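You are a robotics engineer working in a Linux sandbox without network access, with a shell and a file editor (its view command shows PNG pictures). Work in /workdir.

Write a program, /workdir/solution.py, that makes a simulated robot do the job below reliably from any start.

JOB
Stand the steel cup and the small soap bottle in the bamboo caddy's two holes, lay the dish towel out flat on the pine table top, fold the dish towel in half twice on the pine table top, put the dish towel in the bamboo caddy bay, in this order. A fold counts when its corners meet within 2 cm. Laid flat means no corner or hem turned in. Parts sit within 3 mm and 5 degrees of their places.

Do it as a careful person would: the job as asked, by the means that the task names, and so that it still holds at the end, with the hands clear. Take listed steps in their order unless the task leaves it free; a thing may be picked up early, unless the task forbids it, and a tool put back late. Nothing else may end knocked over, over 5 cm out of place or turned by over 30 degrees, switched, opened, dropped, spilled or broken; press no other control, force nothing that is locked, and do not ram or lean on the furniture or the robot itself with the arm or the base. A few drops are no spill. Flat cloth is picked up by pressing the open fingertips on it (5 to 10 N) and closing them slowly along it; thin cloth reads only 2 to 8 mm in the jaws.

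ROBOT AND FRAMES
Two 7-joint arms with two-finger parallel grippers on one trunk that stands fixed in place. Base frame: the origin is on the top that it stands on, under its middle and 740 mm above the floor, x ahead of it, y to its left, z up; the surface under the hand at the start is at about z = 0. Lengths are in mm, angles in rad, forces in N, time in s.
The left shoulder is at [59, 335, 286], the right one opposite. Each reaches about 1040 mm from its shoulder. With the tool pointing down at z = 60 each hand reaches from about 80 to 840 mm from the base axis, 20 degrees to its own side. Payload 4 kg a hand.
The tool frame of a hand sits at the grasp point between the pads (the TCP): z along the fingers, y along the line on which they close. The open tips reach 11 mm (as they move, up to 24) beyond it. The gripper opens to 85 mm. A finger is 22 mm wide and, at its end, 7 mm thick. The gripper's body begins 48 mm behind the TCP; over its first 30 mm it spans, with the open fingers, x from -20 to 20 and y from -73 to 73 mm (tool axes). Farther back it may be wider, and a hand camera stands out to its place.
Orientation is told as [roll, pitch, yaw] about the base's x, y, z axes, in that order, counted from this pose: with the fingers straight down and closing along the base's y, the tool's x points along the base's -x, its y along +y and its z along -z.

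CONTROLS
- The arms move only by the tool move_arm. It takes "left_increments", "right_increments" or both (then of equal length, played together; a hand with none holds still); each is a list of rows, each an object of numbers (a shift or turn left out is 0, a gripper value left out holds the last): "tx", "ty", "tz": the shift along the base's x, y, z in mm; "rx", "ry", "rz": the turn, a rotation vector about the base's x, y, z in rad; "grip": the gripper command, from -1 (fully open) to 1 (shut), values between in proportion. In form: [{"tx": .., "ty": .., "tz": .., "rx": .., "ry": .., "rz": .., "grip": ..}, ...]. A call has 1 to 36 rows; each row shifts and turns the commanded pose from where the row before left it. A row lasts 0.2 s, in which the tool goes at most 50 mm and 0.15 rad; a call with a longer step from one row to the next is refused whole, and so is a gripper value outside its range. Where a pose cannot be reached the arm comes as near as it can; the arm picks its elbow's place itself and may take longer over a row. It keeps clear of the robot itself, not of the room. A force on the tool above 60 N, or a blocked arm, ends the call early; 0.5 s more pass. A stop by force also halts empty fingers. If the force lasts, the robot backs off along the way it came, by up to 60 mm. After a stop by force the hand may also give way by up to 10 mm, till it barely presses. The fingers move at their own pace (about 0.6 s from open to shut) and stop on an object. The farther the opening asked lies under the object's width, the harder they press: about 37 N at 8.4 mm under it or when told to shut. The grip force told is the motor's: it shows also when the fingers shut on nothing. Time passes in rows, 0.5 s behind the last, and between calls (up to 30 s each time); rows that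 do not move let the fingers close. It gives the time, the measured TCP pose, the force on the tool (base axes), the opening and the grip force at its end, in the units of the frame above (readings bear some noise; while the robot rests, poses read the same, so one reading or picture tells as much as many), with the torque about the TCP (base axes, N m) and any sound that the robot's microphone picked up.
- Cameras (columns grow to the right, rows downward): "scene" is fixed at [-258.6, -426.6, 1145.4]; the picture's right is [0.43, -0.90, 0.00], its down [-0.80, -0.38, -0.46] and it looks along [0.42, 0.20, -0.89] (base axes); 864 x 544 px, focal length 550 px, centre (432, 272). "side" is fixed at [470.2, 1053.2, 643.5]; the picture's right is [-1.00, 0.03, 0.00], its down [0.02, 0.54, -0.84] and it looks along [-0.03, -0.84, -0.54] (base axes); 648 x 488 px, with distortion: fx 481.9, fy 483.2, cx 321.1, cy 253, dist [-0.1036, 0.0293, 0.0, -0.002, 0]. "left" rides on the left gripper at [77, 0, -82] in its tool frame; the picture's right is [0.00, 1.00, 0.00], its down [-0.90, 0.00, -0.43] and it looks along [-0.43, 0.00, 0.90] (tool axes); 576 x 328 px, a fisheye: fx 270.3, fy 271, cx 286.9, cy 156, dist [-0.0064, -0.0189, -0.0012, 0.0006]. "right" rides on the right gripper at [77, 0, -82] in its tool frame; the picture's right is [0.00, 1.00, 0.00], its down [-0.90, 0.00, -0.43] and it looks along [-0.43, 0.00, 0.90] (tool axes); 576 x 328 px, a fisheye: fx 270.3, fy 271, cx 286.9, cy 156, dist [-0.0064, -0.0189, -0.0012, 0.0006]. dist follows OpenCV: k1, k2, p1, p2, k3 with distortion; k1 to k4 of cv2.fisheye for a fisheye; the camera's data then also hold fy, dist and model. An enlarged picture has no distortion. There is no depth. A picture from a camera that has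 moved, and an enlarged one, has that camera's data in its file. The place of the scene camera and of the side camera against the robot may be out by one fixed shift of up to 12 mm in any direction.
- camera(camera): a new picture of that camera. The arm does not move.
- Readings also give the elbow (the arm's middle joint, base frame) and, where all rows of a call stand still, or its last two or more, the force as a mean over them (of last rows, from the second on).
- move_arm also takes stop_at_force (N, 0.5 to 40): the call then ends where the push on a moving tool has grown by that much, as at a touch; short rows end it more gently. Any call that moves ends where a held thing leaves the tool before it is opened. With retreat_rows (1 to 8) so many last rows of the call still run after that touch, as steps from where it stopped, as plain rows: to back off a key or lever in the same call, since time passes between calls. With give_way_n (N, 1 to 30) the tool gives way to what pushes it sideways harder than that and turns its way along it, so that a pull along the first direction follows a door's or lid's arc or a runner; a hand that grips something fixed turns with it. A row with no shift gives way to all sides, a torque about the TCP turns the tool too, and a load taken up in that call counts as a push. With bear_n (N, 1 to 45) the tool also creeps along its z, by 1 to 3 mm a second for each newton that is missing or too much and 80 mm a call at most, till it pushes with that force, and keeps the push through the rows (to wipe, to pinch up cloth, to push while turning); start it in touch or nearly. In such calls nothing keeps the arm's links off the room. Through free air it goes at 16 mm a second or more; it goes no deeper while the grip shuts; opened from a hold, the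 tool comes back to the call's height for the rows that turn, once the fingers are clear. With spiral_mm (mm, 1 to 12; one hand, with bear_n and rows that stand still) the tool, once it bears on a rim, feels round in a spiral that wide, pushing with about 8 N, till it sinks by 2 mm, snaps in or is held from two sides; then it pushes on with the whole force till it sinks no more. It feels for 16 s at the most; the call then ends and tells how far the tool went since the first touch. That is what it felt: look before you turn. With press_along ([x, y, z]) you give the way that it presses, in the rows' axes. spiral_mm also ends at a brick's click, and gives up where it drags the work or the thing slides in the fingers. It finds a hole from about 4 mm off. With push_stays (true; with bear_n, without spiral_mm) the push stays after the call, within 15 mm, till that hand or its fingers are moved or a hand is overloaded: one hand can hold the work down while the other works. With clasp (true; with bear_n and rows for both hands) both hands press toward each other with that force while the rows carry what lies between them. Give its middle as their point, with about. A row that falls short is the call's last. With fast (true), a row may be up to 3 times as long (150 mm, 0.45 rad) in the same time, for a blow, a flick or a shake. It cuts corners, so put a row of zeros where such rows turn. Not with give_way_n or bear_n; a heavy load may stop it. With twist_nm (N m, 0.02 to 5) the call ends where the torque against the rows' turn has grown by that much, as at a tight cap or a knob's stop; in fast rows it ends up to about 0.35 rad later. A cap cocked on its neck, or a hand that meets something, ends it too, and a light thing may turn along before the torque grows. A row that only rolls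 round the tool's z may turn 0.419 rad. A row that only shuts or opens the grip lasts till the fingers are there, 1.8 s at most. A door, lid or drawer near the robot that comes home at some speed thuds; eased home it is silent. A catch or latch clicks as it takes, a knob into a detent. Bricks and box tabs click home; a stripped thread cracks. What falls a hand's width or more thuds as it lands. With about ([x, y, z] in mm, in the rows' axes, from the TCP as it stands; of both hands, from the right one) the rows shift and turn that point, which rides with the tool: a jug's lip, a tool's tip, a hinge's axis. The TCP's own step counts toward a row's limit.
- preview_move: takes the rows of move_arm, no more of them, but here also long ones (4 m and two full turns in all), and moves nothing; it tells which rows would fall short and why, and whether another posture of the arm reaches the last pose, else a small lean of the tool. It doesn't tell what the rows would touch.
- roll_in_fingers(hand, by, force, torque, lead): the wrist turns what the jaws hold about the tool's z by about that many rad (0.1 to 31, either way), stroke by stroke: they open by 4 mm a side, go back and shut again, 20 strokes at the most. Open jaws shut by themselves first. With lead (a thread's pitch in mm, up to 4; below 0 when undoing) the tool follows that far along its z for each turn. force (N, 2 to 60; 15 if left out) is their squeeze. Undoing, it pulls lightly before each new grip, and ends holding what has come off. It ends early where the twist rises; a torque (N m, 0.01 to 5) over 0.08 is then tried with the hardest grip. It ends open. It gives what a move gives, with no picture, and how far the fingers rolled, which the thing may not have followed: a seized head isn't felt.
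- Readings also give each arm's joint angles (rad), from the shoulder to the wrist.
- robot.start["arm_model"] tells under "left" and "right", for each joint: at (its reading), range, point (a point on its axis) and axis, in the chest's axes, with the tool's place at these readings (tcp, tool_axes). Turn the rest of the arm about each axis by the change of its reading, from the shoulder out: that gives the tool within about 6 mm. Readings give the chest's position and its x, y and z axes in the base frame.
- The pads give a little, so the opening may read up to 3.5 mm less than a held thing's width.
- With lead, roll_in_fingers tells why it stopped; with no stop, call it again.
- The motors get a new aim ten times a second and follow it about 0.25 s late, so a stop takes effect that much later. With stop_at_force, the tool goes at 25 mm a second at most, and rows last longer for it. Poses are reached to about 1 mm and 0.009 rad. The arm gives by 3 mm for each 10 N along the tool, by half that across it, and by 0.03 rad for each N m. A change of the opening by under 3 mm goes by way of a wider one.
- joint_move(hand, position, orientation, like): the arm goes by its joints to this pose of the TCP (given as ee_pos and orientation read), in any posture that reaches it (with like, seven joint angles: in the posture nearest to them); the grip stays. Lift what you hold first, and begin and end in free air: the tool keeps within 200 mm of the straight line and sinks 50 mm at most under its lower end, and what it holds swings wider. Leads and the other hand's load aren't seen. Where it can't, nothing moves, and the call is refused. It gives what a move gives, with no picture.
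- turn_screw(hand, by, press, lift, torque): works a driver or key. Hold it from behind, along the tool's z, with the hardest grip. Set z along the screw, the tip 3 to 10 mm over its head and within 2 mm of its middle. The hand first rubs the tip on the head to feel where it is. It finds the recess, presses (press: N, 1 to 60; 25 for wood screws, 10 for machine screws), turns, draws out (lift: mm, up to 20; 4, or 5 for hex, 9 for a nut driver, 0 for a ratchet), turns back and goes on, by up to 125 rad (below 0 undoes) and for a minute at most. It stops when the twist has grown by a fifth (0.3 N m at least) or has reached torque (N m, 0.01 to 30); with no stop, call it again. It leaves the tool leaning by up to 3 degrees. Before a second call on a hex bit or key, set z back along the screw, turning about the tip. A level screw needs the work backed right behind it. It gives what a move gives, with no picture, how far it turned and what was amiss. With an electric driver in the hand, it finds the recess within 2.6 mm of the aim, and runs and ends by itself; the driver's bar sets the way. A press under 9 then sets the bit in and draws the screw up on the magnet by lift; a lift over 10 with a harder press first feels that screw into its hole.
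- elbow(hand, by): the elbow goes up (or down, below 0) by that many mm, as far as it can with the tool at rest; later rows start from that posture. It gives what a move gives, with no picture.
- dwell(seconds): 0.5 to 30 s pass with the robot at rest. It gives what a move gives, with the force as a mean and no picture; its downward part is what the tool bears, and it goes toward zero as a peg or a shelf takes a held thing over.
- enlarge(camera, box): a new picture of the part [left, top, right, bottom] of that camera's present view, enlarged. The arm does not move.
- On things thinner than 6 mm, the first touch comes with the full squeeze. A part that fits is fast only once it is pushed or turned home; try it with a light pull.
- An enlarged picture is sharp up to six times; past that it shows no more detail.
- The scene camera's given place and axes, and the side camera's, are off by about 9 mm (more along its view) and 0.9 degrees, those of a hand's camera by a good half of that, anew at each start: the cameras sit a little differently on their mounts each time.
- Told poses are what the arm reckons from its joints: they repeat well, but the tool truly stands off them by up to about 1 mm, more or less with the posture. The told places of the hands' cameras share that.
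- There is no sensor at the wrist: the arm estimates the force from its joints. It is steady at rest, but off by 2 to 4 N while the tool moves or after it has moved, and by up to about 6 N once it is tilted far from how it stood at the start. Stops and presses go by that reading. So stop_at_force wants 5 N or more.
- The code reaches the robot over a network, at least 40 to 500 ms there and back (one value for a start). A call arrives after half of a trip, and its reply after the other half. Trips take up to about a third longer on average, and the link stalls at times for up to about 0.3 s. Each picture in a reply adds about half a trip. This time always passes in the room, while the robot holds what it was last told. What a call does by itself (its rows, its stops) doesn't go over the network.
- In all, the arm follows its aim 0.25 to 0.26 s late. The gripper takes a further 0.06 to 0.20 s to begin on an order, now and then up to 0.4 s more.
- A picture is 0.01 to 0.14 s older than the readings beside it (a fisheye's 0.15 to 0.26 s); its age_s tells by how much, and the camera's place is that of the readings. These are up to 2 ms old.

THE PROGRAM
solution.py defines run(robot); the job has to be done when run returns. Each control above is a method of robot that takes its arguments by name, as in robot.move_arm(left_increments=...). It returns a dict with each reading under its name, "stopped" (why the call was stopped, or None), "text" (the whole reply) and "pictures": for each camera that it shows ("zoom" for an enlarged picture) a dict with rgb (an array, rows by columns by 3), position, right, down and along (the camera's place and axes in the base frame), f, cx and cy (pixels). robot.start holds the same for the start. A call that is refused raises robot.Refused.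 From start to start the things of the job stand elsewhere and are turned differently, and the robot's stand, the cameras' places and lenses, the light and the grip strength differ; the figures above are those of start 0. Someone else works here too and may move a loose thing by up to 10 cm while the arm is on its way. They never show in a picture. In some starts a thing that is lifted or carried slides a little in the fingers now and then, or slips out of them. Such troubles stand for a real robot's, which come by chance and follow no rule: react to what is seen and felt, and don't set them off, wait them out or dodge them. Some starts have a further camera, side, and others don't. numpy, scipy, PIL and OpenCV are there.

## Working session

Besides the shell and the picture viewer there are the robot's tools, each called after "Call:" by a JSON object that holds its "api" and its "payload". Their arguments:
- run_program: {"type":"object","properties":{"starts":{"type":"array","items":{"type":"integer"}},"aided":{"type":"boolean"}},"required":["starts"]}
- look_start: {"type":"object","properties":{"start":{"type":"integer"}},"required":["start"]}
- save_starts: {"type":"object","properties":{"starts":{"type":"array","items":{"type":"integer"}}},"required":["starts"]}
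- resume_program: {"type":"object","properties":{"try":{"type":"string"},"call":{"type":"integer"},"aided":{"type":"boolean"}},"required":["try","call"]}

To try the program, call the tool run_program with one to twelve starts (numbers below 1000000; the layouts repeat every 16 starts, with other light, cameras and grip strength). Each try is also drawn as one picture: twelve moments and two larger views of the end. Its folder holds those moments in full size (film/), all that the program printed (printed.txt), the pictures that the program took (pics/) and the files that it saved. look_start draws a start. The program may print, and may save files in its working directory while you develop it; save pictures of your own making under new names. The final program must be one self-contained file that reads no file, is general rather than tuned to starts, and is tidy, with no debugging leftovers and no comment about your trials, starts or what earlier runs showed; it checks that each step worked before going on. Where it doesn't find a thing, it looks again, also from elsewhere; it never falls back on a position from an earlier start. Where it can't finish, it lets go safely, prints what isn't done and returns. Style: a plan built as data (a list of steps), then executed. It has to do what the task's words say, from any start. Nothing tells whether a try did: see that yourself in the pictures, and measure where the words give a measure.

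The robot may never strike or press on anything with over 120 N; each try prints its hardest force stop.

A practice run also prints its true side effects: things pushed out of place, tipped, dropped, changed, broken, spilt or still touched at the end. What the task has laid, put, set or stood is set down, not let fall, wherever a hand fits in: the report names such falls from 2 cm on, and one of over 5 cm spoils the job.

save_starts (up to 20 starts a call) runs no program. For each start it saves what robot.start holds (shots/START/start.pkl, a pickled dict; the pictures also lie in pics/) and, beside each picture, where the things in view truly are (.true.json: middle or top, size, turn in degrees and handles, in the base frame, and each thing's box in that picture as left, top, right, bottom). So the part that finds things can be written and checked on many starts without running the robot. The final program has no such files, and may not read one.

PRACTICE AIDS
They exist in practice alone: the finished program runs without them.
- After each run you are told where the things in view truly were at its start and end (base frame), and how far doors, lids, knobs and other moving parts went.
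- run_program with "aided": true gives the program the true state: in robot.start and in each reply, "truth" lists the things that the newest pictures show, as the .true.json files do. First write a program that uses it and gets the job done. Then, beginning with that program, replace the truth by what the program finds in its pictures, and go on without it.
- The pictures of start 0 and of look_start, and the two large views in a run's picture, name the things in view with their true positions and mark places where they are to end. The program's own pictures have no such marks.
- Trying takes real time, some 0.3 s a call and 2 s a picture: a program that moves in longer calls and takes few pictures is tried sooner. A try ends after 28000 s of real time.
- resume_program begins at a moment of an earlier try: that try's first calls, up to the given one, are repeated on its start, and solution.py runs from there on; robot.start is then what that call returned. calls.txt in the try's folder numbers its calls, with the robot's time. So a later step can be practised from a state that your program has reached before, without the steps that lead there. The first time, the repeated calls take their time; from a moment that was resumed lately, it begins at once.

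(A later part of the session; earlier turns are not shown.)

```bash
cd /workdir; cat dev/p0_head.py dev/p1_motion.py
```

```text
"""Stow the cup and the soap bottle in the caddy, then spread, fold and stow the dish towel.

Lengths are in mm and angles in rad, in the robot's base frame.
"""
from dataclasses import dataclass, field
from itertools import combinations, product

import cv2
import numpy as np
from scipy import ndimage
from scipy.optimize import least_squares, minimize
from scipy.spatial.transform import Rotation

HANDS = ("left", "right")
SIDES = {"left": 1.0, "right": -1.0}
UP, AHEAD = np.array([0.0, 0.0, 1.0]), np.array([1.0, 0.0])


class Trouble(Exception):
    """A step did not work out."""


# ---------------------------------------------------------------- geometry

def unit(v):
    v = np.asarray(v, float)
    return v / np.maximum(np.linalg.norm(v, axis=-1, keepdims=True), 1e-9)


def dist(a, b):
    return float(np.linalg.norm(np.subtract(a, b)))


def at(xy, z):
    return np.array([xy[0], xy[1], z], float)


def bearing(v):
    return float(np.arctan2(v[1], v[0]))


def toward(angle):
    return np.array([np.cos(angle), np.sin(angle)])


def across(v):
    return np.array([-v[1], v[0]], float)


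def wrap(angle):
    return (angle + np.pi) % (2 * np.pi) - np.pi


def turn(rotvec):
    return Rotation.from_rotvec(rotvec).as_matrix()


def turn_between(a, b):
    return Rotation.from_matrix(b @ np.swapaxes(a, -1, -2)).as_rotvec()


def grip_frame(heading, lean=0.0):
    """Fingers down, the camera's side at `heading`, the fingertips swung to that side by `lean`."""
    return turn(UP * heading) @ np.diag([1.0, -1.0, -1.0]) @ turn([0.0, lean, 0.0])


def tipped(frame, direction, angle):
    """The frame with its fingertips swung by `angle` toward a level direction."""
    return turn(at(across(unit(direction)), 0) * -angle) @ frame


@dataclass
class Pose:
    p: np.ndarray
    R: np.ndarray
    gap: float = None

    def shifted(self, by, gap=None):
        return Pose(self.p + np.asarray(by, float), self.R, gap)

    def at_height(self, z, gap=None):
        return Pose(at(self.p, z), self.R, gap)


def steps_between(a, b, stride, swing):
    spin = np.linalg.norm(turn_between(a.R, b.R))
    return max(1, int(np.ceil(dist(a.p, b.p) / stride)), int(np.ceil(spin / swing)))


def blend(a, b, count):
    spin = turn_between(a.R, b.R)
    return [Pose(a.p + (b.p - a.p) * k / count, turn(spin * k / count) @ a.R, b.gap)
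            for k in range(1, count + 1)]


def densify(path, stride=45.0, swing=0.2):
    dense = [path[0]]
    for a, b in zip(path, path[1:]):
        dense += blend(a, b, steps_between(a, b, stride, swing))
    return dense


# ---------------------------------------------------------------- the arms and the room

FULL_GAP = 85.0
MOST_TWIST = 1.9
JOINT_MARGINS = np.array([0.25, 0.25, 0.25, 0.04, 0.25, 0.2, 0.25])
HAND_BALLS = np.array([
    [0, 0, -68, 36], [0, 0, -110, 42], [0, 0, -160, 48], [0, 0, -215, 48], [0, 0, -265, 48],
    [77, 0, -86, 22], [45, 0, -115, 22], [55, 25, -165, 26], [55, -25, -165, 26],
    [0, -14, -40, 17], [0, 14, -40, 17], [0, -4, 6, 11], [0, 4, 6, 11]], float)
FINGER_SIDES = np.r_[np.zeros(len(HAND_BALLS) - 4), -1, 1, -1, 1]
MAST_BALLS = np.array([[-0.27 * max(z - 130, 0), 0, z, 45] for z in range(40, 760, 70)]
                      + [[-113, 0, 830, 75]], float)


class Chain:
    """The kinematics of one arm, for many postures at once."""

    def __init__(self, model, chest):
        self.zero = np.array(model["at"])
        self.low, self.high = np.array(model["range"]).T
        self.points = np.array(model["point"]) + chest
        self.axes = unit(model["axis"])
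        self.skew = np.cross(np.eye(3), self.axes[:, None, :])
        self.tcp = np.array(model["tcp"]) + chest
        self.tool = Rotation.from_matrix(np.array(model["tool_axes"]).T).as_matrix()

    def forward(self, q):
        change = (q - self.zero)[..., None, None]
        local = np.eye(3) + np.sin(change) * self.skew + (1 - np.cos(change)) * (self.skew @ self.skew)
        R, shift = np.tile(np.eye(3), (len(q), 1, 1)), np.zeros((len(q), 3))
        points, axes = np.empty((2, len(q), 7, 3))
        for j, point in enumerate(self.points):
            points[:, j], axes[:, j] = R @ point + shift, R @ self.axes[j]
            R = R @ local[:, j]
            shift = points[:, j] - R @ point
        return points, axes, R @ self.tcp + shift, R @ self.tool

    def solve(self, q, pose, rounds):
        """Least-norm steps toward a pose, as the arm takes them; gives postures and misses in mm."""
        for k in range(rounds + 1):
            points, axes, tcp, R = self.forward(q)
            error = np.hstack([(pose.p - tcp) / 1000, turn_between(R, pose.R)])
            if k == rounds:
                break
            J = np.concatenate([np.cross(axes, tcp[:, None] - points) / 1000, axes], axis=2)
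            gram = np.swapaxes(J, 1, 2) @ J + 2e-4 * np.eye(6)
            step = (J @ np.linalg.solve(gram, error[..., None]))[..., 0]
            q = q + step / np.maximum(1, np.abs(step).max(axis=1, keepdims=True) / 0.5)
        return q, np.linalg.norm(error * [1000, 1000, 1000, 200, 200, 200], axis=1)

    def postures(self, pose):
        """Postures that reach a pose, with the elbow swung from one side over the top to the other."""
        shoulder, wrist = self.points[1], pose.p - dist(self.tcp, self.points[5]) * pose.R[:, 2]
        upper, fore = dist(self.points[3], shoulder), dist(self.points[5], self.points[3])
        line, span = unit(wrist - shoulder), dist(wrist, shoulder)
        along, top = (upper ** 2 - fore ** 2 + span ** 2) / (2 * span), unit(UP - line[2] * line)
        around = toward(np.linspace(-1.4, 1.4, 29)).T @ [top, np.cross(line, top)]
        elbows = shoulder + along * line + np.sqrt(max(upper ** 2 - along ** 2, 1)) * around
        q = np.tile([0, 0.6, 0, 1.5, 0, 1.0, 0], (len(elbows), 1))
        for j in range(7):
            points, axes, _, R = self.forward(q)
            have, want = ((points[:, 3] - shoulder, elbows - shoulder), (points[:, 5] - points[:, 3], wrist - points[:, 3]),
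                          (R[..., 2], pose.R[:, 2]), (R[..., 0], pose.R[:, 0]))[j // 2]
            have, want = np.cross(axes[:, j], have), np.cross(axes[:, j], want)
            q[:, j] += np.arctan2((np.cross(have, want) * axes[:, j]).sum(axis=1), (have * want).sum(axis=1))
        q, miss = self.solve(q, pose, 4)
        q = wrap(np.r_[q[miss < 1], q[miss < 1] * [1, -1, 1, 1, 1, 1, 1] + [np.pi, 0, np.pi, 0, 0, 0, 0]])
        return q[(self.slack(q) > 0) & (np.abs(q[:, 2]) < MOST_TWIST)]

    def slack(self, q):
        """How far the joints stay from where the arm begins to dodge their ends."""
        return (np.minimum(q - self.low, self.high - q) - JOINT_MARGINS).min(axis=1)

    def follow(self, q, poses):
        """The postures that the arm passes along poses (poses, postures, joints), and its worst misses."""
        trail, miss = [], 0
        for pose in poses:
            q, off = self.solve(q, pose, 2)
            trail.append(q)
            miss = np.maximum(miss, off)
        return np.array(trail), miss

    def balls(self, q, gap):
        """Balls that cover the arm: middles (postures, balls, 3) and radii; the last four are the fingers."""
        points, _, tcp, R = self.forward(q)
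        shoulder, elbow, wrist = points[:, 1], points[:, 3], points[:, 5]
        links = [shoulder + (elbow - shoulder) * k for k in (0.4, 0.6, 0.8, 1.0)]
        links += [elbow + (wrist - elbow) * k for k in (0.25, 0.5, 0.75, 1.0)]
        hand = HAND_BALLS[:, :3] + np.reshape(gap, (-1, 1, 1)) / 2 * FINGER_SIDES[:, None] * [0, 1, 0]
        middles = np.concatenate([np.stack(links, 1), tcp[:, None] + hand @ np.swapaxes(R, 1, 2)], axis=1)
        return middles, np.r_[52, 52, 54, 58, 52, 48, 48, 54, HAND_BALLS[:, 3]]


@dataclass
class Room:
    """The two walls at the table, the wall cabinet with its lamp over it, and what stands on it."""
    back: float
    right: float
    things: dict = field(default_factory=dict)

    CABINET_DEPTH, CABINET_HEIGHT = 402.0, 676.0
    LAMP_FROM_WALL, LAMP_HALF, LAMP_HEIGHT = 360.0, 25.0, 660.0
    DOOR_FROM_CORNER, DOOR_FRAME = 630.0, 30.0

    def clearance(self, middles, radii):
        x, y, z = np.moveaxis(middles, -1, 0)
        under, before = self.CABINET_HEIGHT - z, self.back - self.CABINET_DEPTH - x
        beside, behind = y - self.right - self.DOOR_FRAME, x - self.back + self.DOOR_FROM_CORNER
        lamp = outside(self.LAMP_HEIGHT - z, np.abs(self.back - self.LAMP_FROM_WALL - x) - self.LAMP_HALF)
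        gaps = [self.back - x, y - self.right, outside(under, before), outside(beside, behind), lamp]
        for middle, axis, half, rounding, top in self.things.values():
            off = middles[..., :2] - middle
            level = outside(np.abs(off @ axis) - half[0], np.abs(off @ across(axis)) - half[1]) - rounding
            gaps.append(outside(level, z - top))
        free = np.min(gaps, axis=0) - radii
        free[:, :-4] = np.minimum(free[:, :-4], z[:, :-4] - radii[:-4])
        return free.min(axis=1)

    def put(self, name, middle, top, half=(0, 0), axis=(1, 0), rounding=0.0):
        self.things[name] = (np.array(middle[:2], float), np.array(axis, float), half, rounding, top)


def outside(a, b):
    """The signed distance from a corner whose faces lie at the signed distances a and b."""
    return np.hypot(np.maximum(a, 0), np.maximum(b, 0)) + np.minimum(np.maximum(a, b), 0)


def ball_gap(middles, radii, others, other_radii):
    apart = np.linalg.norm(middles[..., :, None, :] - others[..., None, :, :], axis=-1)
    return (apart - radii[:, None] - other_radii).min(axis=(-1, -2))


class Body:
    """Moves the two arms and keeps them clear of the room."""

    def __init__(self, robot):
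        self.robot, self.state, self.room = robot, robot.start, None
        chest = np.array(robot.start["chest position"])
        self.chains = {hand: Chain(robot.start["arm_model"][hand], chest) for hand in HANDS}
        self.random = np.random.default_rng(0)

    def pose(self, hand):
        R = Rotation.from_euler("xyz", self.state[hand + "_orientation"]).as_matrix() @ np.diag([-1.0, 1, -1])
        return Pose(np.array(self.state[hand + "_ee_pos"], float), R)

    def joints(self, hand):
        return np.array([self.state[hand + "_joint angles"]], float)

    def gap(self, hand):
        return self.state[hand + "_finger_gap"]

    def force(self, hand):
        return np.array(self.state[hand + "_wrist_force"], float)

    def call(self, control, **arguments):
        try:
            self.state = getattr(self.robot, control)(**arguments)
        except self.robot.Refused as refusal:
            raise Trouble(f"{control} was refused: {refusal}") from refusal
        return self.state["stopped"]

    def balls(self, hand):
        return self.chains[hand].balls(self.joints(hand), self.gap(hand))

    def clearance(self, hand, q, gap=None, alone=False):
        """How far an arm keeps from the room, the mast and, unless `alone`, the other arm."""
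        middles, radii = self.chains[hand].balls(q, self.gap(hand) if gap is None else gap)
        free = np.minimum(self.room.clearance(middles, radii),
                          ball_gap(middles, radii, MAST_BALLS[:, :3], MAST_BALLS[:, 3]) - 10)
        if not alone:
            free = np.minimum(free, ball_gap(middles, radii, *self.balls(other_hand(hand))) - 10)
        return free

    def gaps(self, hand, poses):
        gaps = [self.gap(hand)]
        for pose in poses:
            gaps.append(gaps[-1] if pose.gap is None else pose.gap)
        return np.array(gaps[1:], float)

    def rate(self, hand, q, path, later=()):
        """The merit of each posture for a path, and for poses to come `later`, when the other arm has moved.

        Below zero it will not do.
        """
        chain, poses = self.chains[hand], densify([*path, *later])
        trail, miss = chain.follow(q, poses)
        flat, gaps = trail.reshape(-1, 7), np.repeat(self.gaps(hand, poses), len(q))
        now = len(densify(path)) * len(q)
        free = self.clearance(hand, flat[:now], gaps[:now])
        if later:
            free = np.r_[free, self.clearance(hand, flat[now:], gaps[now:], alone=True)]
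        points, _, tcp, _ = chain.forward(flat)
        own_side = SIDES[hand] * points[:, 3, 1] - np.minimum(SIDES[hand] * tcp[:, 1] - 120, 190)
        merit = np.min([free, own_side, 600 * chain.slack(flat)], axis=0).reshape(trail.shape[:2]).min(axis=0)
        return np.minimum(np.minimum(merit, 150 - 50 * miss), 40.0)

    def best_posture(self, hand, path, later=()):
        q = self.chains[hand].postures(path[0])
        if not len(q):
            return -1000.0, None
        merit = self.rate(hand, q, path, later)
        best = np.argmax(merit - 2 * np.abs(q[:, 2]) - 2 * np.abs(q - self.joints(hand)).sum(axis=1))
        return float(merit[best]), q[best]

    def choose(self, hand, plans, enough=20.0):
        """Of plans (path, later poses, ...), the first that leaves enough room, or else the roomiest."""
        best = (0.0, None)
        for plan in plans:
            merit = self.best_posture(hand, *plan[:2])[0]
            if merit > best[0]:
                best = (merit, plan)
            if merit >= enough:
                break
        return best[1]

    def go_to_any(self, hand, poses):
        """Go to one of these poses, if possible to one of the first few by a straight move; False if to none."""
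        poses = list(poses)
        for pose in poses[:12]:
            if self.can_glide(hand, [pose], (), 12.0):
                self.move({hand: [pose]}, rest=2)
                return True
        plan = self.choose(hand, (([pose], ()) for pose in poses))
        if plan:
            self.reach(hand, *plan)
        return plan is not None

    def reach(self, hand, path, later=()):
        """Go through free air to the start of a path, in a posture that suits all of it."""
        merit, goal = self.best_posture(hand, path, later)
        if merit < 0:
            raise Trouble(f"the {hand} hand has no room at {np.round(path[0].p)}")
        if not self.can_glide(hand, path, later, min(merit, 20.0) - 3):
            self.swing(hand, goal)
        self.move({hand: path[:1]}, rest=2)

    def can_glide(self, hand, path, later, merit):
        """Whether a straight move of the tool is clear and leaves a posture that suits the path."""
        here, q = self.pose(hand), self.joints(hand)
        if np.linalg.norm(turn_between(here.R, path[0].R)) > 2.6:
            return False
        if self.rate(hand, q, [here, path[0]])[0] < max(min(merit, self.clearance(hand, q)[0] - 3), 0):
            return False
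        q = self.chains[hand].follow(q, densify([here, path[0]]))[0][-1]
        return self.rate(hand, q, path, later)[0] >= max(merit, 0) and abs(q[0, 2]) < MOST_TWIST

    def swing(self, hand, goal):
        """Go by the joints to a posture; where the robot declines a way, try another."""
        for attempt in range(8):
            try:
                for q in self.route(hand, self.joints(hand)[0], goal, detour=attempt > 0):
                    _, _, tcp, R = self.chains[hand].forward(q[None])
                    angles = Rotation.from_matrix(R[0] @ np.diag([-1.0, 1, -1])).as_euler("xyz")
                    stopped = self.call("joint_move", hand=hand, position=tcp[0].tolist(),
                                        orientation=angles.tolist(), like=q.tolist())
                    if stopped or np.abs(self.joints(hand) - q).max() > 0.35:
                        raise Trouble(f"the {hand} arm left its way: {stopped}")
                return
            except Trouble:
                if attempt == 7:
                    raise

    def route(self, hand, start, goal, detour):
        """Postures to pass on a clear way between two postures, the goal included."""
        chain = self.chains[hand]
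        ends = self.clearance(hand, np.array([start, goal]))
        share = np.linspace(0, 1, 13)[1:, None]
        for spread, count, margin in ((0, 1, 20), (0.3, 40, 20), (0.6, 150, 20), (0.2, 60, 5), (0.5, 300, 5),
                                      (1.0, 600, 5), (0.3, 300, 0))[detour:]:
            vias = (start + goal) / 2 + spread * self.random.normal(size=(count, 7))
            vias = np.clip(vias, chain.low + JOINT_MARGINS, chain.high - JOINT_MARGINS)[:, None]
            trail = np.concatenate([start + (vias - start) * share, vias + (goal - vias) * share], axis=1)
            free = self.clearance(hand, trail.reshape(-1, 7)).reshape(count, -1)
            tips = chain.forward(trail.reshape(-1, 7))[2][:, 2].reshape(count, -1)
            lowest = min(self.pose(hand).p[2], tips[0, -1], 90.0) - 5
            ramp = np.minimum(ends[0] - 3 + np.arange(24), ends[1] - 3 + np.arange(24)[::-1])
            good = (free >= np.minimum(ramp, margin)).all(axis=1) & (tips >= lowest).all(axis=1)
            if good.any():
                length = np.abs(vias[:, 0] - start).sum(axis=1) + np.abs(vias[:, 0] - goal).sum(axis=1)
                via = vias[np.argmin(np.where(good, length, np.inf)), 0]
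                corners = [start, via, goal] if spread else [start, goal]
                return [q for a, b in zip(corners, corners[1:]) for q in self.hops(chain, a, b)]
        raise Trouble(f"the {hand} arm finds no clear way")

    @staticmethod
    def hops(chain, a, b):
        """Cuts a straight way of the joints into hops over which the tool strays little."""
        for count in range(1, 9):
            tcp = chain.forward(np.linspace(a, b, 2 * count + 1))[2]
            if np.linalg.norm(tcp[1::2] - (tcp[:-1:2] + tcp[2::2]) / 2, axis=1).max() < 45:
                break
        return np.linspace(a, b, count + 1)[1:]

    def lay_out(self, paths, stride=45.0, swing=0.14):
        """The poses of both hands, row by row, from where they stand."""
        poses = {hand: [self.pose(hand)] for hand in paths}
        for goals in zip(*paths.values()):
            count = max(steps_between(poses[hand][-1], goal, stride, swing) for hand, goal in zip(paths, goals))
            for hand, goal in zip(paths, goals):
                poses[hand] += blend(poses[hand][-1], goal, count)
        return poses

    def objection(self, poses):
        """Why the hands should not go along these poses, if there is a reason."""
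        balls = {hand: self.balls(hand) for hand in HANDS}
        for hand, way in poses.items():
            trail, miss = self.chains[hand].follow(self.joints(hand), way)
            balls[hand] = self.chains[hand].balls(trail[:, 0], self.gaps(hand, way))
            free = self.clearance(hand, trail[:, 0], self.gaps(hand, way), alone=True)
            if miss[0] > 8:
                return f"the {hand} hand would fall short"
            if free.min() < min(free[0], 0) - 4:
                return f"the {hand} arm would touch something near {np.round(way[np.argmin(free)].p)}"
        apart = ball_gap(*balls["left"], *balls["right"])
        return "the arms would meet" if apart.min() < min(apart[0], 8) - 4 else None

    def move(self, paths, stride=45.0, swing=0.14, rest=0, **options):
        """Lead one hand or both through poses; tells why the move was stopped, if it was."""
        poses = self.lay_out(paths, stride, swing)
        objection = self.objection(poses)
        if objection:
            raise Trouble(objection)
        rows = {hand: [row_between(a, b) for a, b in zip(way, way[1:])] + [{"tx": 0.0}] * rest
                for hand, way in poses.items()}
        stopped = self.play(rows, **options)
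        if not options:
            if stopped:
                raise Trouble(stopped)
            for hand, way in poses.items():
                if dist(self.pose(hand).p, way[-1].p) > 12:
                    raise Trouble(f"the {hand} hand fell short of {np.round(way[-1].p)}")
        return stopped

    def play(self, rows, **options):
        for first in range(0, len(next(iter(rows.values()))), 36):
            chunk = {hand + "_increments": r[first:first + 36] for hand, r in rows.items()}
            stopped = self.call("move_arm", **chunk, **options)
            if stopped:
                return stopped
        return None

    def set_gap(self, hands, gap):
        self.play({hand: [{"grip": grip_for(gap)}] for hand in hands})


def row_between(a, b):
    row = dict(zip(("tx", "ty", "tz", "rx", "ry", "rz"), np.r_[b.p - a.p, turn_between(a.R, b.R)].tolist()))
    return row if b.gap is None else {**row, "grip": grip_for(b.gap)}


def tip_reach(gap):
    """How far the fingertips reach beyond the TCP."""
    return 11 + 13.5 * np.sqrt(1 - np.clip(gap / FULL_GAP, 0, 1) ** 2)


def grip_for(gap):
    return float(np.clip(1 - 2 * gap / FULL_GAP, -1, 1))


def other_hand(hand):
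    return HANDS[1 - HANDS.index(hand)]
```

```bash
cd /workdir; cat dev/p7_towel.py dev/p5_eyes.py dev/p4_cloth.py
```

```text
# ---------------------------------------------------------------- handling the towel

PINCH_GAP, BITE, CORNER_INSET, RISE = 44.0, 32.0, 14.0, 70.0


def tips_at(xy, z, R, gap=0.0):
    """The pose that has the fingertips over a point, with their lowest edge at the height z."""
    tilt = 8 * abs(R[2, 0]) + (gap / 2 + 5) * abs(R[2, 1])
    return Pose(at(xy, z + tilt) - tip_reach(gap) * R[:, 2], R, gap)


@dataclass(frozen=True)
class Bite:
    """How far inside a hem the inner finger comes down, how wide the fingers stand, and how hard they press."""
    depth: float = 32.0
    gap: float = 44.0
    press: float = 7.0
    tilt: float = 0.0
    rows: int = 8


@dataclass
class Pinch:
    """A hold across a hem."""
    hand: str
    hem: np.ndarray
    inward: np.ndarray
    heading: float
    lean: float
    bite: Bite

    def frame(self):
        return tipped(grip_frame(self.heading, self.lean), self.inward, self.bite.tilt)

    def middle(self):
        return self.hem + (self.bite.depth - self.bite.gap / 2) * self.inward

    def approach(self):
        down = tips_at(self.middle(), 0, self.frame(), self.bite.gap)
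        return [down.shifted(-95 * down.R[:, 2], FULL_GAP), down.shifted(16 * UP, down.gap), down]

    def lifted(self, z):
        return tips_at(self.middle(), z, self.frame())


def pinches(hand, hem, inward, bite=Bite()):
    """The ways of pinching a hem at a point, the squarest first."""
    for skew, lean in ((0, 0), (0, 0.25), (0, -0.25), (0, 0.5), (0, -0.5), (0.35, 0.3), (-0.35, 0.3),
                       (0.35, -0.3), (-0.35, -0.3), (0.35, 0.55), (-0.35, 0.55)):
        angle = bearing(inward) + skew
        for heading in sorted(wrap(angle + np.array([-0.5, 0.5]) * np.pi), key=lambda h: abs(h - 0.3 * SIDES[hand])):
            yield Pinch(hand, hem, toward(angle), heading, lean, bite)


def with_rise(poses):
    return [*poses, poses[-1].shifted(RISE * UP, FULL_GAP)]


def corner_pinches(hand, corner):
    return pinches(hand, corner.p + (CORNER_INSET if corner.score else 22.0) * corner.long, corner.short)


class Towel:
    """Spreads, folds and stows the towel."""

    def __init__(self, body, eyes, caddy, spot):
        self.body, self.eyes, self.caddy, self.spot = body, eyes, caddy, spot
        beside_caddy = caddy.place(CADDY_HALF * [[1, 1], [1, -1], [-1, 1], [-1, -1]])[:, 1].max()
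        self.middle_y = max(beside_caddy + TOWEL_LENGTH / 2 + 60, 0.0)
        self.near_x = min(body.room.back - TOWEL_WIDTH - 100, 310.0)

    # ---- looking

    def park(self, hand):
        """Takes a hand out of the way, to its own side."""
        body, here = self.body, self.body.pose(hand)
        if SIDES[hand] * (here.p[1] - self.middle_y) > 290 and here.p[2] > 150:
            return
        headings = sorted(HEADINGS, key=lambda h: abs(wrap(h - bearing(here.R[:, 0]))))
        if not body.go_to_any(hand, (Pose(np.array([x, self.middle_y + SIDES[hand] * y, 180.0]),
                                          tipped(grip_frame(heading), AHEAD, 0.2), FULL_GAP)
                                     for heading, y, x in product(headings, (310, 360), (460, 400, 520)))):
            raise Trouble(f"the {hand} hand finds no place to wait")

    def survey(self, height=410.0):
        """Looks at the towel from above, from more places if it does not show whole."""
        spot, views = self.spot, []
        self.park("right")
        for _ in range(4):
            views.append(self.eyes.look("left", spot, height))
            cloth = Cloth(views, self.body.room)
            if cloth.area < 3000:
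                raise Trouble("the towel is not in sight")
            hidden = cloth.cut_off()
            if len(hidden) < 4:
                break
            spot = hidden[np.argmax(np.linalg.norm(hidden - spot, axis=1))]
            spot = spot + 90 * unit(cloth.middle() - spot)
        self.spot = cloth.middle()
        return cloth

    # ---- holding

    def holds(self, hand):
        return 0.7 < self.body.gap(hand) < 25

    def tips(self, hand):
        here = self.body.pose(hand)
        return here.p + tip_reach(self.body.gap(hand)) * here.R[:, 2]

    def close_on(self, pinch):
        """Presses the open fingertips down and closes them slowly."""
        body, hand = self.body, pinch.hand
        _, above, down = pinch.approach()
        body.move({hand: [above]}, stride=30)
        if not body.move({hand: [down.shifted(-8 * UP)]}, stride=5, stop_at_force=6):
            raise Trouble("the fingertips met no table")
        rows = [{"grip": grip_for(gap)} for gap in np.linspace(down.gap - 4, 0, pinch.bite.rows)] + [{"grip": 1.0}] * 5
        body.play({hand: rows}, bear_n=pinch.bite.press, press_along=[0, 0, -1])
        note("pinch", hand, pinch.lean, body.gap(hand), body.state[hand + "_finger_force"])
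        if not self.holds(hand):
            raise Trouble(f"the {hand} hand's pinch caught nothing")

    def plan(self, hand, ways):
        """Of the ways (pinch, poses after it, ...), the first with room for the arm; None if there is none."""
        plan = self.body.choose(hand, ((way[0].approach(), with_rise(way[1]), way) for way in ways), enough=12)
        return plan and plan[2]

    def take(self, pinch, later, *_):
        """Pinches a hem, after a close look at whether it still lies there."""
        self.body.reach(pinch.hand, pinch.approach(), with_rise(later))
        close = Cloth([self.eyes.picture(pinch.hand)], self.body.room)
        if close.area > 500:
            outline = close.outline() - pinch.hem
            outline = outline[(np.abs(outline @ across(pinch.inward)) < 6) & (np.abs(outline @ pinch.inward) < 18)]
        if close.area <= 500 or not len(outline):
            raise Trouble("the towel has moved")
        pinch.hem = pinch.hem + np.median(outline @ pinch.inward) * pinch.inward
        self.close_on(pinch)

    def release(self, hands, gap=70.0):
        """Opens the fingers where they are and rises."""
        body = self.body
        body.play({hand: [{"grip": grip_for(g)} for g in np.linspace(0, gap, 5)[1:]] for hand in hands})
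        body.move({hand: [body.pose(hand).shifted(30 * UP), body.pose(hand).shifted(RISE * UP, FULL_GAP)]
                   for hand in hands}, stride=25)

    def let_go(self):
        """Sets down whatever the hands still hold, and lifts them clear."""
        body = self.body
        holding = [hand for hand in HANDS if self.holds(hand)]
        if any(self.tips(hand)[2] > 30 for hand in holding):
            def lowered(hand, x, upright):
                R = body.pose(hand).R
                y = self.tips(hand)[1] if x is None or len(holding) > 1 else self.middle_y + SIDES[hand] * 150
                return [tips_at((x or self.tips(hand)[0], y), 8, levelled(R) if upright else R)]

            self.first_possible({hand: lowered(hand, x, upright) for hand in holding}
                                for x in (self.near_x + 80, self.near_x + 170, None) for upright in (True, False))
        for hand in HANDS:
            if body.gap(hand) < FULL_GAP - 5 or body.pose(hand).p[2] < 80:
                body.set_gap([hand], 45)
                here = body.pose(hand)
                body.move({hand: [here.at_height(max(here.p[2], 120), FULL_GAP)]})

    def first_possible(self, choices, rising=False, **options):
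        """Makes the first of these moves that nothing speaks against."""
        objection = None
        for paths in choices:
            objection = self.body.objection(self.body.lay_out(
                {hand: with_rise(path) if rising else path for hand, path in paths.items()}))
            if not objection:
                return self.body.move(paths, **{"stride": 25, **options})
        raise Trouble(objection)

    # ---- spreading

    def pull(self, cloth):
        """Draws one side of the towel far across the table, which opens a heap."""
        body, middle = self.body, cloth.middle()
        hand = "right" if middle[1] > self.middle_y + 60 else "left"
        goal = np.array([self.near_x + 160, self.middle_y + (-200 if hand == "right" else 380)])
        way, outline = unit(goal - middle), cloth.outline()
        lead = (outline @ way).max()
        choices = [(c.p @ way - lead + 150 * c.score - 40, corner_pinches(hand, c)) for c in cloth.corners(0.5)]
        for angle in (0, 0.4, -0.4, 0.8, -0.8):
            outward = toward(bearing(way) + angle)
            tip = outline[np.argmax(outline @ outward)]
            choices.append((tip @ way - lead, pinches(hand, tip, -outward)))

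        def plans():
            for _, ways in sorted(choices, key=lambda choice: -choice[0]):
                for pinch in ways:
                    frame = grip_frame(pinch.heading + wrap(bearing(-way) - bearing(pinch.inward)) / 2)
                    between = (pinch.middle() + goal) / 2
                    yield pinch, [pinch.lifted(40), tips_at(between, 90, frame),
                                  tips_at(goal - 40 * way, 40, frame), tips_at(goal, 8, frame)]

        self.park(other_hand(hand))
        plan = self.plan(hand, plans())
        if plan is None:
            raise Trouble("no side of the towel is in reach")
        self.take(*plan)
        body.move({hand: plan[1]}, stride=25)
        self.release([hand])
        self.spot = goal - 200 * way

    def laying(self, hand, heading, half, lean=1.05, end_lean=0.0):
        """Poses that hang the towel before the wall and draw it toward the robot onto the table."""
        y, frame = self.middle_y + SIDES[hand] * half, grip_frame(heading)
        end = self.near_x + BITE
        far, top = min(end + TOWEL_WIDTH + 80, self.body.room.back - 32), TOWEL_WIDTH + 15
        marks = ((far - 30, top + 10, lean), (far, top - 10, lean), (end + 50, 25, end_lean + 0.2), (end, 8, end_lean))
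        return [tips_at((x, y), z, tipped(frame, AHEAD, angle)) for x, z, angle in marks]

    def plan_lay(self, hand, corner):
        """A pinch at a corner, the poses after it and the heading at which to hold the hem; None if out of reach."""
        def plans():
            for pinch in corner_pinches(hand, corner):
                heading = -SIDES[hand] * np.pi / 2 * np.sign(toward(pinch.heading) @ corner.long)
                for end_lean in (0.0, -0.3):
                    yield pinch, [pinch.lifted(50), *self.laying(hand, heading, 190, end_lean=end_lean)], heading

        return self.plan(hand, plans())

    def lay(self, pair):
        """Takes two tips of a long side, draws the hem between them taut and lays the towel down.

        False if they are out of reach.
        """
        body, pair = self.body, dict(zip(HANDS, sorted(pair, key=lambda corner: -corner.p[1])))
        self.park("left")
        plans = {hand: self.plan_lay(hand, pair[hand]) for hand in HANDS}
        if not all(plans.values()):
            return False
        for hand in HANDS:
            self.take(*plans[hand])
        body.move({hand: plans[hand][1][:1] for hand in HANDS}, stride=25)

        def both(half, marks, **shape):
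            return {hand: self.laying(hand, plans[hand][2], half, **shape)[marks] for hand in HANDS}

        half = min(dist(*map(self.tips, HANDS)) / 2 - 15, 170)
        self.first_possible((both(half, slice(1), lean=lean) for lean in (1.05, 0.85, 1.2)), stride=35)
        body.move({hand: [body.pose(hand).shifted([0, SIDES[hand] * (191 - half), 0])] for hand in HANDS},
                  stride=4, stop_at_force=5.5)
        half = (self.tips("left")[1] - self.tips("right")[1]) / 2
        note("taut", round(2 * half))
        self.watch("hang")
        if not all(self.holds(hand) for hand in HANDS):
            raise Trouble("a corner slipped out")
        self.first_possible((both(half - 3, slice(1, None), lean=lean, end_lean=end)
                             for end in (0.0, -0.15, -0.3) for lean in (1.05, 0.85, 1.2)), rising=True, stride=20)
        self.release(HANDS)
        self.spot = np.array([self.near_x + TOWEL_WIDTH / 2, self.middle_y])
        return True

    def watch(self, tag):
        pass

    def spread_once(self, cloth):
        """One try at getting the towel flatter."""
        if cloth.area > 0.55 * TOWEL_LENGTH * TOWEL_WIDTH:
            sides = cloth.tips()
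            note("tips", [[(np.round(c.p).astype(int).tolist(), int(c.inset), round(c.score, 2)) for c in s] for s in sides])
            for a, b in sorted(sides, key=lambda side: -sum(c.score for c in side)):
                if abs(a.p[1] - b.p[1]) > 150 and self.lay((a, b)):
                    return
        note("pull", round(cloth.area / TOWEL_LENGTH / TOWEL_WIDTH, 2))
        self.pull(cloth)

    # ---- folding

    def folding(self, pinch, goal, height, end_lean):
        """Poses that carry a pinched hem over to the place `goal`."""
        way = unit(goal - pinch.hem)
        end, frame = goal - pinch.bite.depth * way, grip_frame(pinch.heading + wrap(bearing(way) - bearing(pinch.inward)))
        half = dist(goal, pinch.hem) / 2
        top = 0.88 * (half - pinch.bite.depth)
        marks = ((pinch.middle() + 12 * way, 18, 0), (goal - half * way, top, 0.5), (end - 25 * way, height + 22, 1), (end, height, 1))
        return [tips_at(xy, z, tipped(frame, -way, share * end_lean)) for xy, z, share in marks]


def levelled(R):
    """The upright frame nearest to this one."""
    axis = np.cross(R[:, 2], -UP)
    return turn(unit(axis) * np.arccos(np.clip(-R[2, 2], -1, 1))) @ R
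# ---------------------------------------------------------------- looking

HEADINGS = (0.0, 0.5, -0.5, 1.0, -1.0, 1.5, -1.5, 2.0, -2.0)


class Eyes:
    """Takes pictures with the hands' cameras."""

    def __init__(self, body):
        self.body = body
        self.offsets = {hand: [] for hand in HANDS}
        height, width = body.robot.start["pictures"]["left"]["rgb"].shape[:2]
        self.box = [(width - height) // 2, 0, (width + height) // 2, height]

    def picture(self, hand):
        body, offsets = self.body, self.offsets[hand]
        view = View(body.robot.enlarge(camera=hand, box=self.box)["pictures"]["zoom"], gap=body.gap(hand))
        if len(offsets) < 3 and view.gap > FULL_GAP - 2:
            offset = mount_offset(view)
            if offset is not None:
                offsets.append(offset)
        view.mount(np.median(offsets, axis=0) if offsets else np.zeros(6))
        return view

    def look(self, hand, spot, height, headings=HEADINGS):
        """A picture from above, with the spot in the middle of what the fingers leave free."""
        def poses():
            for tilt, z in ((0.0, height), (-0.25, height), (0.25, height), (0.0, 0.8 * height)):
                for heading in headings:
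                    R = grip_frame(heading, CAMERA_TILT + tilt)
                    camera = at(spot - z * np.tan(0.29 + tilt) * toward(heading), z)
                    yield Pose(camera - R @ CAMERA_PLACE, R, FULL_GAP)

        if not self.body.go_to_any(hand, poses()):
            raise Trouble(f"the {hand} hand cannot look at {np.round(spot)}")
        return self.picture(hand)
# ---------------------------------------------------------------- seeing the towel

TOWEL_LENGTH, TOWEL_WIDTH = 400.0, 280.0
STRIPE_INSETS, STRIPE_HALF = (21.0, 34.0), 7.0


@dataclass
class Corner:
    """A corner of the towel; `long` and `short` run along its hems, `inset` is its hem's first stripe."""
    p: np.ndarray
    long: np.ndarray
    short: np.ndarray
    inset: float
    score: float


class Cloth:
    """The towel as seen from above: maps of where it is, and of its white stripes."""

    def __init__(self, views, room, z=2.0):
        self.grid = grid = Grid((60, room.right), (room.back + 12, room.right + 1260), 1.5)
        cover, white, core, weight = np.zeros((4,) + grid.xy.shape[:2], np.float32)
        for view in views:
            yellow, strength, _ = tints(view.rgb)
            free = view.read(cv2.erode(view.free(), np.ones((5, 5)), borderValue=0), grid.level(z))
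            free = (free > 0.99) * np.maximum(-unit(grid.level(z) - view.position)[..., 2], 0) ** 4
            free = (free / np.maximum(view.position[2], 50) ** 2).astype(np.float32)
            pale = ramp(strength, 0.75, 0.45)
            yellow = yellow + 0.15 * ramp(blur(view.rgb[..., 1], 0.8), 215, 240)
            cover += free * view.read(ramp(yellow - 0.02 - 0.16 * ramp(strength, 0.3, 1.1), -0.04, 0.08), grid.level(z))
            white += free * view.read(pale, grid.level(z))
            core += free * view.read(ramp(yellow, 0.25, 0.35) * (1 - pale), grid.level(z))
            weight += free
        self.seen = (weight > 0).astype(np.float32)
        cover, white, core = (layer / np.maximum(weight, 1e-12) for layer in (cover, white, core))
        core = ndimage.binary_opening(core > 0.5, np.ones((3, 3)))
        near = cv2.distanceTransform((~core).astype(np.uint8), cv2.DIST_L2, 3) * grid.step < 18
        labels, count = ndimage.label(ndimage.binary_opening((cover > 0.5) & near, np.ones((3, 3))))
        sizes = np.bincount(labels[core], minlength=count + 1)[1:]
        self.mask = ndimage.binary_fill_holes(labels == 1 + np.argmax(sizes)) if count else labels > 0
        self.area = self.mask.sum() * grid.step ** 2
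        self.cover = np.where(ndimage.binary_erosion(self.mask, iterations=2), 1,
                              cover * ndimage.binary_dilation(self.mask, iterations=2)).astype(np.float32)
        self.white = white * self.cover

    def middle(self):
        return self.grid.xy[self.mask].mean(axis=0)

    def outline(self):
        contour = max(cv2.findContours(self.mask.astype(np.uint8), cv2.RETR_EXTERNAL, cv2.CHAIN_APPROX_NONE)[0], key=len)
        return self.grid.place(contour[:, 0, ::-1])

    def cut_off(self):
        """The points of the outline beyond which nothing was seen."""
        outline = self.outline()
        inside = outline[:, 0] < self.grid.xy[-1, 0, 0] - 20
        return outline[inside & (self.grid.read(cv2.erode(self.seen, np.ones((7, 7))), outline) < 0.5)]

    def tip_near(self, place, inward):
        """The outermost point of the outline at about this place, or None."""
        if self.area < 500:
            return None
        outline = self.outline()
        outline = outline[np.linalg.norm(outline - place, axis=1) < 25]
        tip = outline[np.argmin(outline @ inward)] if len(outline) else None
        return tip if tip is not None and dist(tip, place) < 15 else None

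    def likeness(self, places, angles, side, inset):
        """How much the towel looks like a corner at these places, with its long hem at these angles."""
        def patch(image, us, vs):
            u, v = np.array(list(product(us, vs)), float).T
            long = toward(angles).T[:, None]
            short = side * long[..., ::-1] * [-1, 1]
            return self.grid.read(image, places[:, None] + u[:, None] * long + v[:, None] * short).mean(axis=1)

        bare, yellow = self.seen * (1 - self.cover), self.cover - self.white
        run, rise = np.arange(3, 28, 4), np.arange(3, inset + 10, 4)
        parts = [patch(bare, run, (-3, -6)), patch(bare, (-3, -6), rise),
                 patch(yellow, run, (2.5, 5)), patch(self.cover, (2.5, 5), rise),
                 patch(yellow, run[:5], (inset - STRIPE_HALF - 3, inset - STRIPE_HALF - 7)),
                 patch(self.white, run[:4], inset + np.array([-4, 0, 4])),
                 0.6 + 0.4 * patch(yellow, run[:4], inset + STRIPE_HALF + np.array([4, 8]))]
        return np.prod(parts, axis=0)

    def corners(self, least=0.25):
        """The corners that lie open to view, the plainest first."""
        outline = self.outline()[::2]
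        crowd = self.grid.read(cv2.filter2D(self.cover, -1, disc(12, self.grid.step)), outline)
        tips = outline[(crowd < 0.42) & (crowd <= ndimage.minimum_filter1d(crowd, 5, mode="wrap"))]
        found = []
        for tip in tips:
            trials = np.array(list(product(*(tip[:, None] + [-3, 0, 3]), np.arange(0, 2 * np.pi, 0.1))))
            scores = {kind: self.likeness(trials[:, :2], trials[:, 2], *kind)
                      for kind in product((-1, 1), STRIPE_INSETS)}
            side, inset = max(scores, key=lambda kind: scores[kind].max())
            best = trials[np.argmax(scores[side, inset])]
            trials = best + np.array(list(product(*[np.arange(-3, 3.1, 1)] * 2, np.arange(-0.16, 0.17, 0.04))))
            score = self.likeness(trials[:, :2], trials[:, 2], side, inset)
            if score.max() > least:
                *p, angle = np.average(trials, axis=0, weights=score ** 8)
                found.append(Corner(np.array(p), toward(angle), side * across(toward(angle)), inset, float(score.max())))
        corners = []
        for corner in sorted(found, key=lambda c: -c.score):
            if all(dist(corner.p, other.p) > 15 for other in corners):
                corners.append(corner)
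        return corners

    def grain(self):
        """The direction in which the stripes mostly run."""
        inside = ndimage.binary_erosion(self.mask, iterations=4)
        along_x, along_y = (slope[inside] for slope in np.gradient(blur(self.white, 1.5)))
        return across(toward(np.angle(((along_x + 1j * along_y) ** 2).sum()) / 2))

    def tips(self):
        """The four outermost tips, in pairs that share a long side; true corners where these show."""
        outline, long, corners = self.outline(), self.grain(), self.corners(0.15)
        sides = []
        for short in (across(long), -across(long)):
            sides.append([])
            for along in (long, -long):
                tip = outline[np.argmin(outline @ (along + short))]
                true = [c for c in corners if dist(c.p, tip) < 10 + 50 * c.score and c.long @ along > 0.5]
                sides[-1].append(true[0] if true else Corner(tip, along, short, 0.0, 0.0))
        return sides
```

```bash
cd /workdir; cat > tmp/an11.py <<'E'
import glob,collections
R=[]
for f in sorted(glob.glob('runs/011_start*/notes.txt')):
    for l in open(f):
        if l.startswith('T '):
            w=l.split(); R.append((f.split('/')[1],w[2],int(w[3]),int(w[4]),float(w[5]),*map(float,w[6:])))
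names='depth off press tilt rows lean'.split()
for k,n in enumerate(names):
    d=collections.defaultdict(list)
    for r in R: d[r[5+k]].append(r[-1]>1.5)
    print(n,{v:f'{sum(x)}/{len(x)}' for v,x in sorted(d.items())})
d=collections.defaultdict(list)
for r in R: d[(r[5],r[6])].append(r[-1])
for k,v in sorted(d.items()): print(k,f'{sum(x>1.5 for x in v)}/{len(v)}',sorted(v))
d=collections.defaultdict(list)
for r in R: d[(r[6],r[7],r[8])].append(r[-1])
for k,v in sorted(d.items()): print(k,f'{sum(x>1.5 for x in v)}/{len(v)}',sorted(v))
print([r for r in R if r[-1]<1.5 and r[6]>0])
E
python3 tmp/an11.py; cat runs/011_start*/notes.txt | grep -c skip
```

```text
depth {32.0: '25/42', 40.0: '30/40', 48.0: '42/48'}
off {-9.0: '7/34', 2.0: '46/48', 10.0: '44/48'}
press {6.0: '56/76', 10.0: '41/54'}
tilt {0.0: '49/63', 0.03: '48/67'}
rows {6.0: '45/62', 12.0: '52/68'}
lean {-0.3: '2/3', 0.0: '90/122', 0.25: '2/2', 0.3: '2/2', 0.55: '1/1'}
(32.0, -9.0) 0/11 [0.0, 0.0, 0.0, 0.0, 0.0, 0.0, 0.0, 0.0, 0.0, 0.0, 0.0]
(32.0, 2.0) 13/15 [1.4, 1.4, 1.9, 1.9, 2.0, 2.1, 2.1, 2.3, 2.3, 2.3, 2.3, 2.4, 2.5, 2.5, 2.5]
(32.0, 10.0) 12/16 [0.0, 0.0, 0.0, 1.2, 1.9, 1.9, 2.0, 2.3, 2.3, 2.3, 2.4, 2.4, 2.4, 2.5, 2.5, 2.8]
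(40.0, -9.0) 0/10 [0.0, 0.0, 0.0, 0.0, 0.0, 0.0, 0.0, 0.0, 0.9, 1.5]
(40.0, 2.0) 19/19 [2.2, 2.3, 2.3, 2.3, 2.3, 2.4, 2.4, 2.4, 2.4, 2.4, 2.4, 2.4, 2.4, 2.5, 2.5, 2.5, 2.5, 2.8, 2.8]
(40.0, 10.0) 11/11 [2.4, 2.4, 2.5, 2.7, 2.8, 2.8, 2.9, 2.9, 2.9, 3.2, 6.1]
(48.0, -9.0) 7/13 [0.0, 0.0, 0.0, 0.0, 0.0, 1.4, 1.9, 2.0, 2.0, 2.3, 2.4, 2.4, 2.5]
(48.0, 2.0) 14/14 [2.3, 2.4, 2.4, 2.4, 2.5, 2.8, 2.8, 2.8, 2.8, 2.9, 2.9, 2.9, 2.9, 2.9]
(48.0, 10.0) 21/21 [2.3, 2.3, 2.3, 2.3, 2.3, 2.4, 2.4, 2.4, 2.4, 2.4, 2.4, 2.5, 2.5, 2.8, 2.8, 2.8, 2.8, 2.9, 3.1, 3.1, 3.1]
(-9.0, 6.0, 0.0) 3/8 [0.0, 0.0, 0.0, 0.0, 0.0, 1.9, 2.0, 2.3]
(-9.0, 6.0, 0.03) 1/13 [0.0, 0.0, 0.0, 0.0, 0.0, 0.0, 0.0, 0.0, 0.0, 0.0, 0.0, 1.5, 2.4]
(-9.0, 10.0, 0.0) 3/8 [0.0, 0.0, 0.0, 0.9, 1.4, 2.0, 2.4, 2.5]
(-9.0, 10.0, 0.03) 0/5 [0.0, 0.0, 0.0, 0.0, 0.0]
(2.0, 6.0, 0.0) 8/9 [1.4, 2.1, 2.3, 2.3, 2.4, 2.5, 2.5, 2.8, 2.8]
(2.0, 6.0, 0.03) 20/21 [1.4, 2.0, 2.2, 2.3, 2.3, 2.3, 2.3, 2.4, 2.4, 2.4, 2.4, 2.4, 2.5, 2.5, 2.5, 2.5, 2.8, 2.8, 2.9, 2.9, 2.9]
(2.0, 10.0, 0.0) 13/13 [1.9, 1.9, 2.1, 2.3, 2.3, 2.3, 2.4, 2.4, 2.4, 2.5, 2.5, 2.8, 2.9]
(2.0, 10.0, 0.03) 5/5 [2.4, 2.4, 2.4, 2.8, 2.9]
(10.0, 6.0, 0.0) 10/11 [1.2, 1.9, 2.3, 2.3, 2.4, 2.4, 2.5, 2.8, 2.8, 2.9, 6.1]
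(10.0, 6.0, 0.03) 14/14 [2.3, 2.3, 2.3, 2.4, 2.4, 2.4, 2.5, 2.5, 2.7, 2.8, 2.8, 2.8, 3.1, 3.1]
(10.0, 10.0, 0.0) 12/14 [0.0, 0.0, 2.0, 2.4, 2.4, 2.4, 2.4, 2.4, 2.5, 2.5, 2.8, 2.9, 3.1, 3.2]
(10.0, 10.0, 0.03) 8/9 [0.0, 1.9, 2.3, 2.3, 2.3, 2.4, 2.8, 2.9, 2.9]
[('011_start15', 'l', 1, 2, 0.04, 32.0, 10.0, 10.0, 0.03, 6.0, 0.0, 0.0, 0.0), ('011_start16', 'l', 1, 2, 0.31, 32.0, 10.0, 10.0, 0.0, 6.0, 0.0, 7.7, 0.0), ('011_start28', 'l', 1, 2, 0.4, 32.0, 10.0, 6.0, 0.0, 6.0, 0.0, 1.2, 1.2), ('011_start63', 'l', 1, 2, 0.04, 32.0, 10.0, 10.0, 0.0, 12.0, 0.0, 0.0, 0.0), ('011_start63', 'l', 1, 2, 0.4, 32.0, 2.0, 6.0, 0.03, 12.0, 0.0, 2.2, 1.4), ('011_start63', 'l', 1, 2, 0.31, 32.0, 2.0, 6.0, 0.0, 6.0, 0.0, 1.4, 1.4)]
31
```

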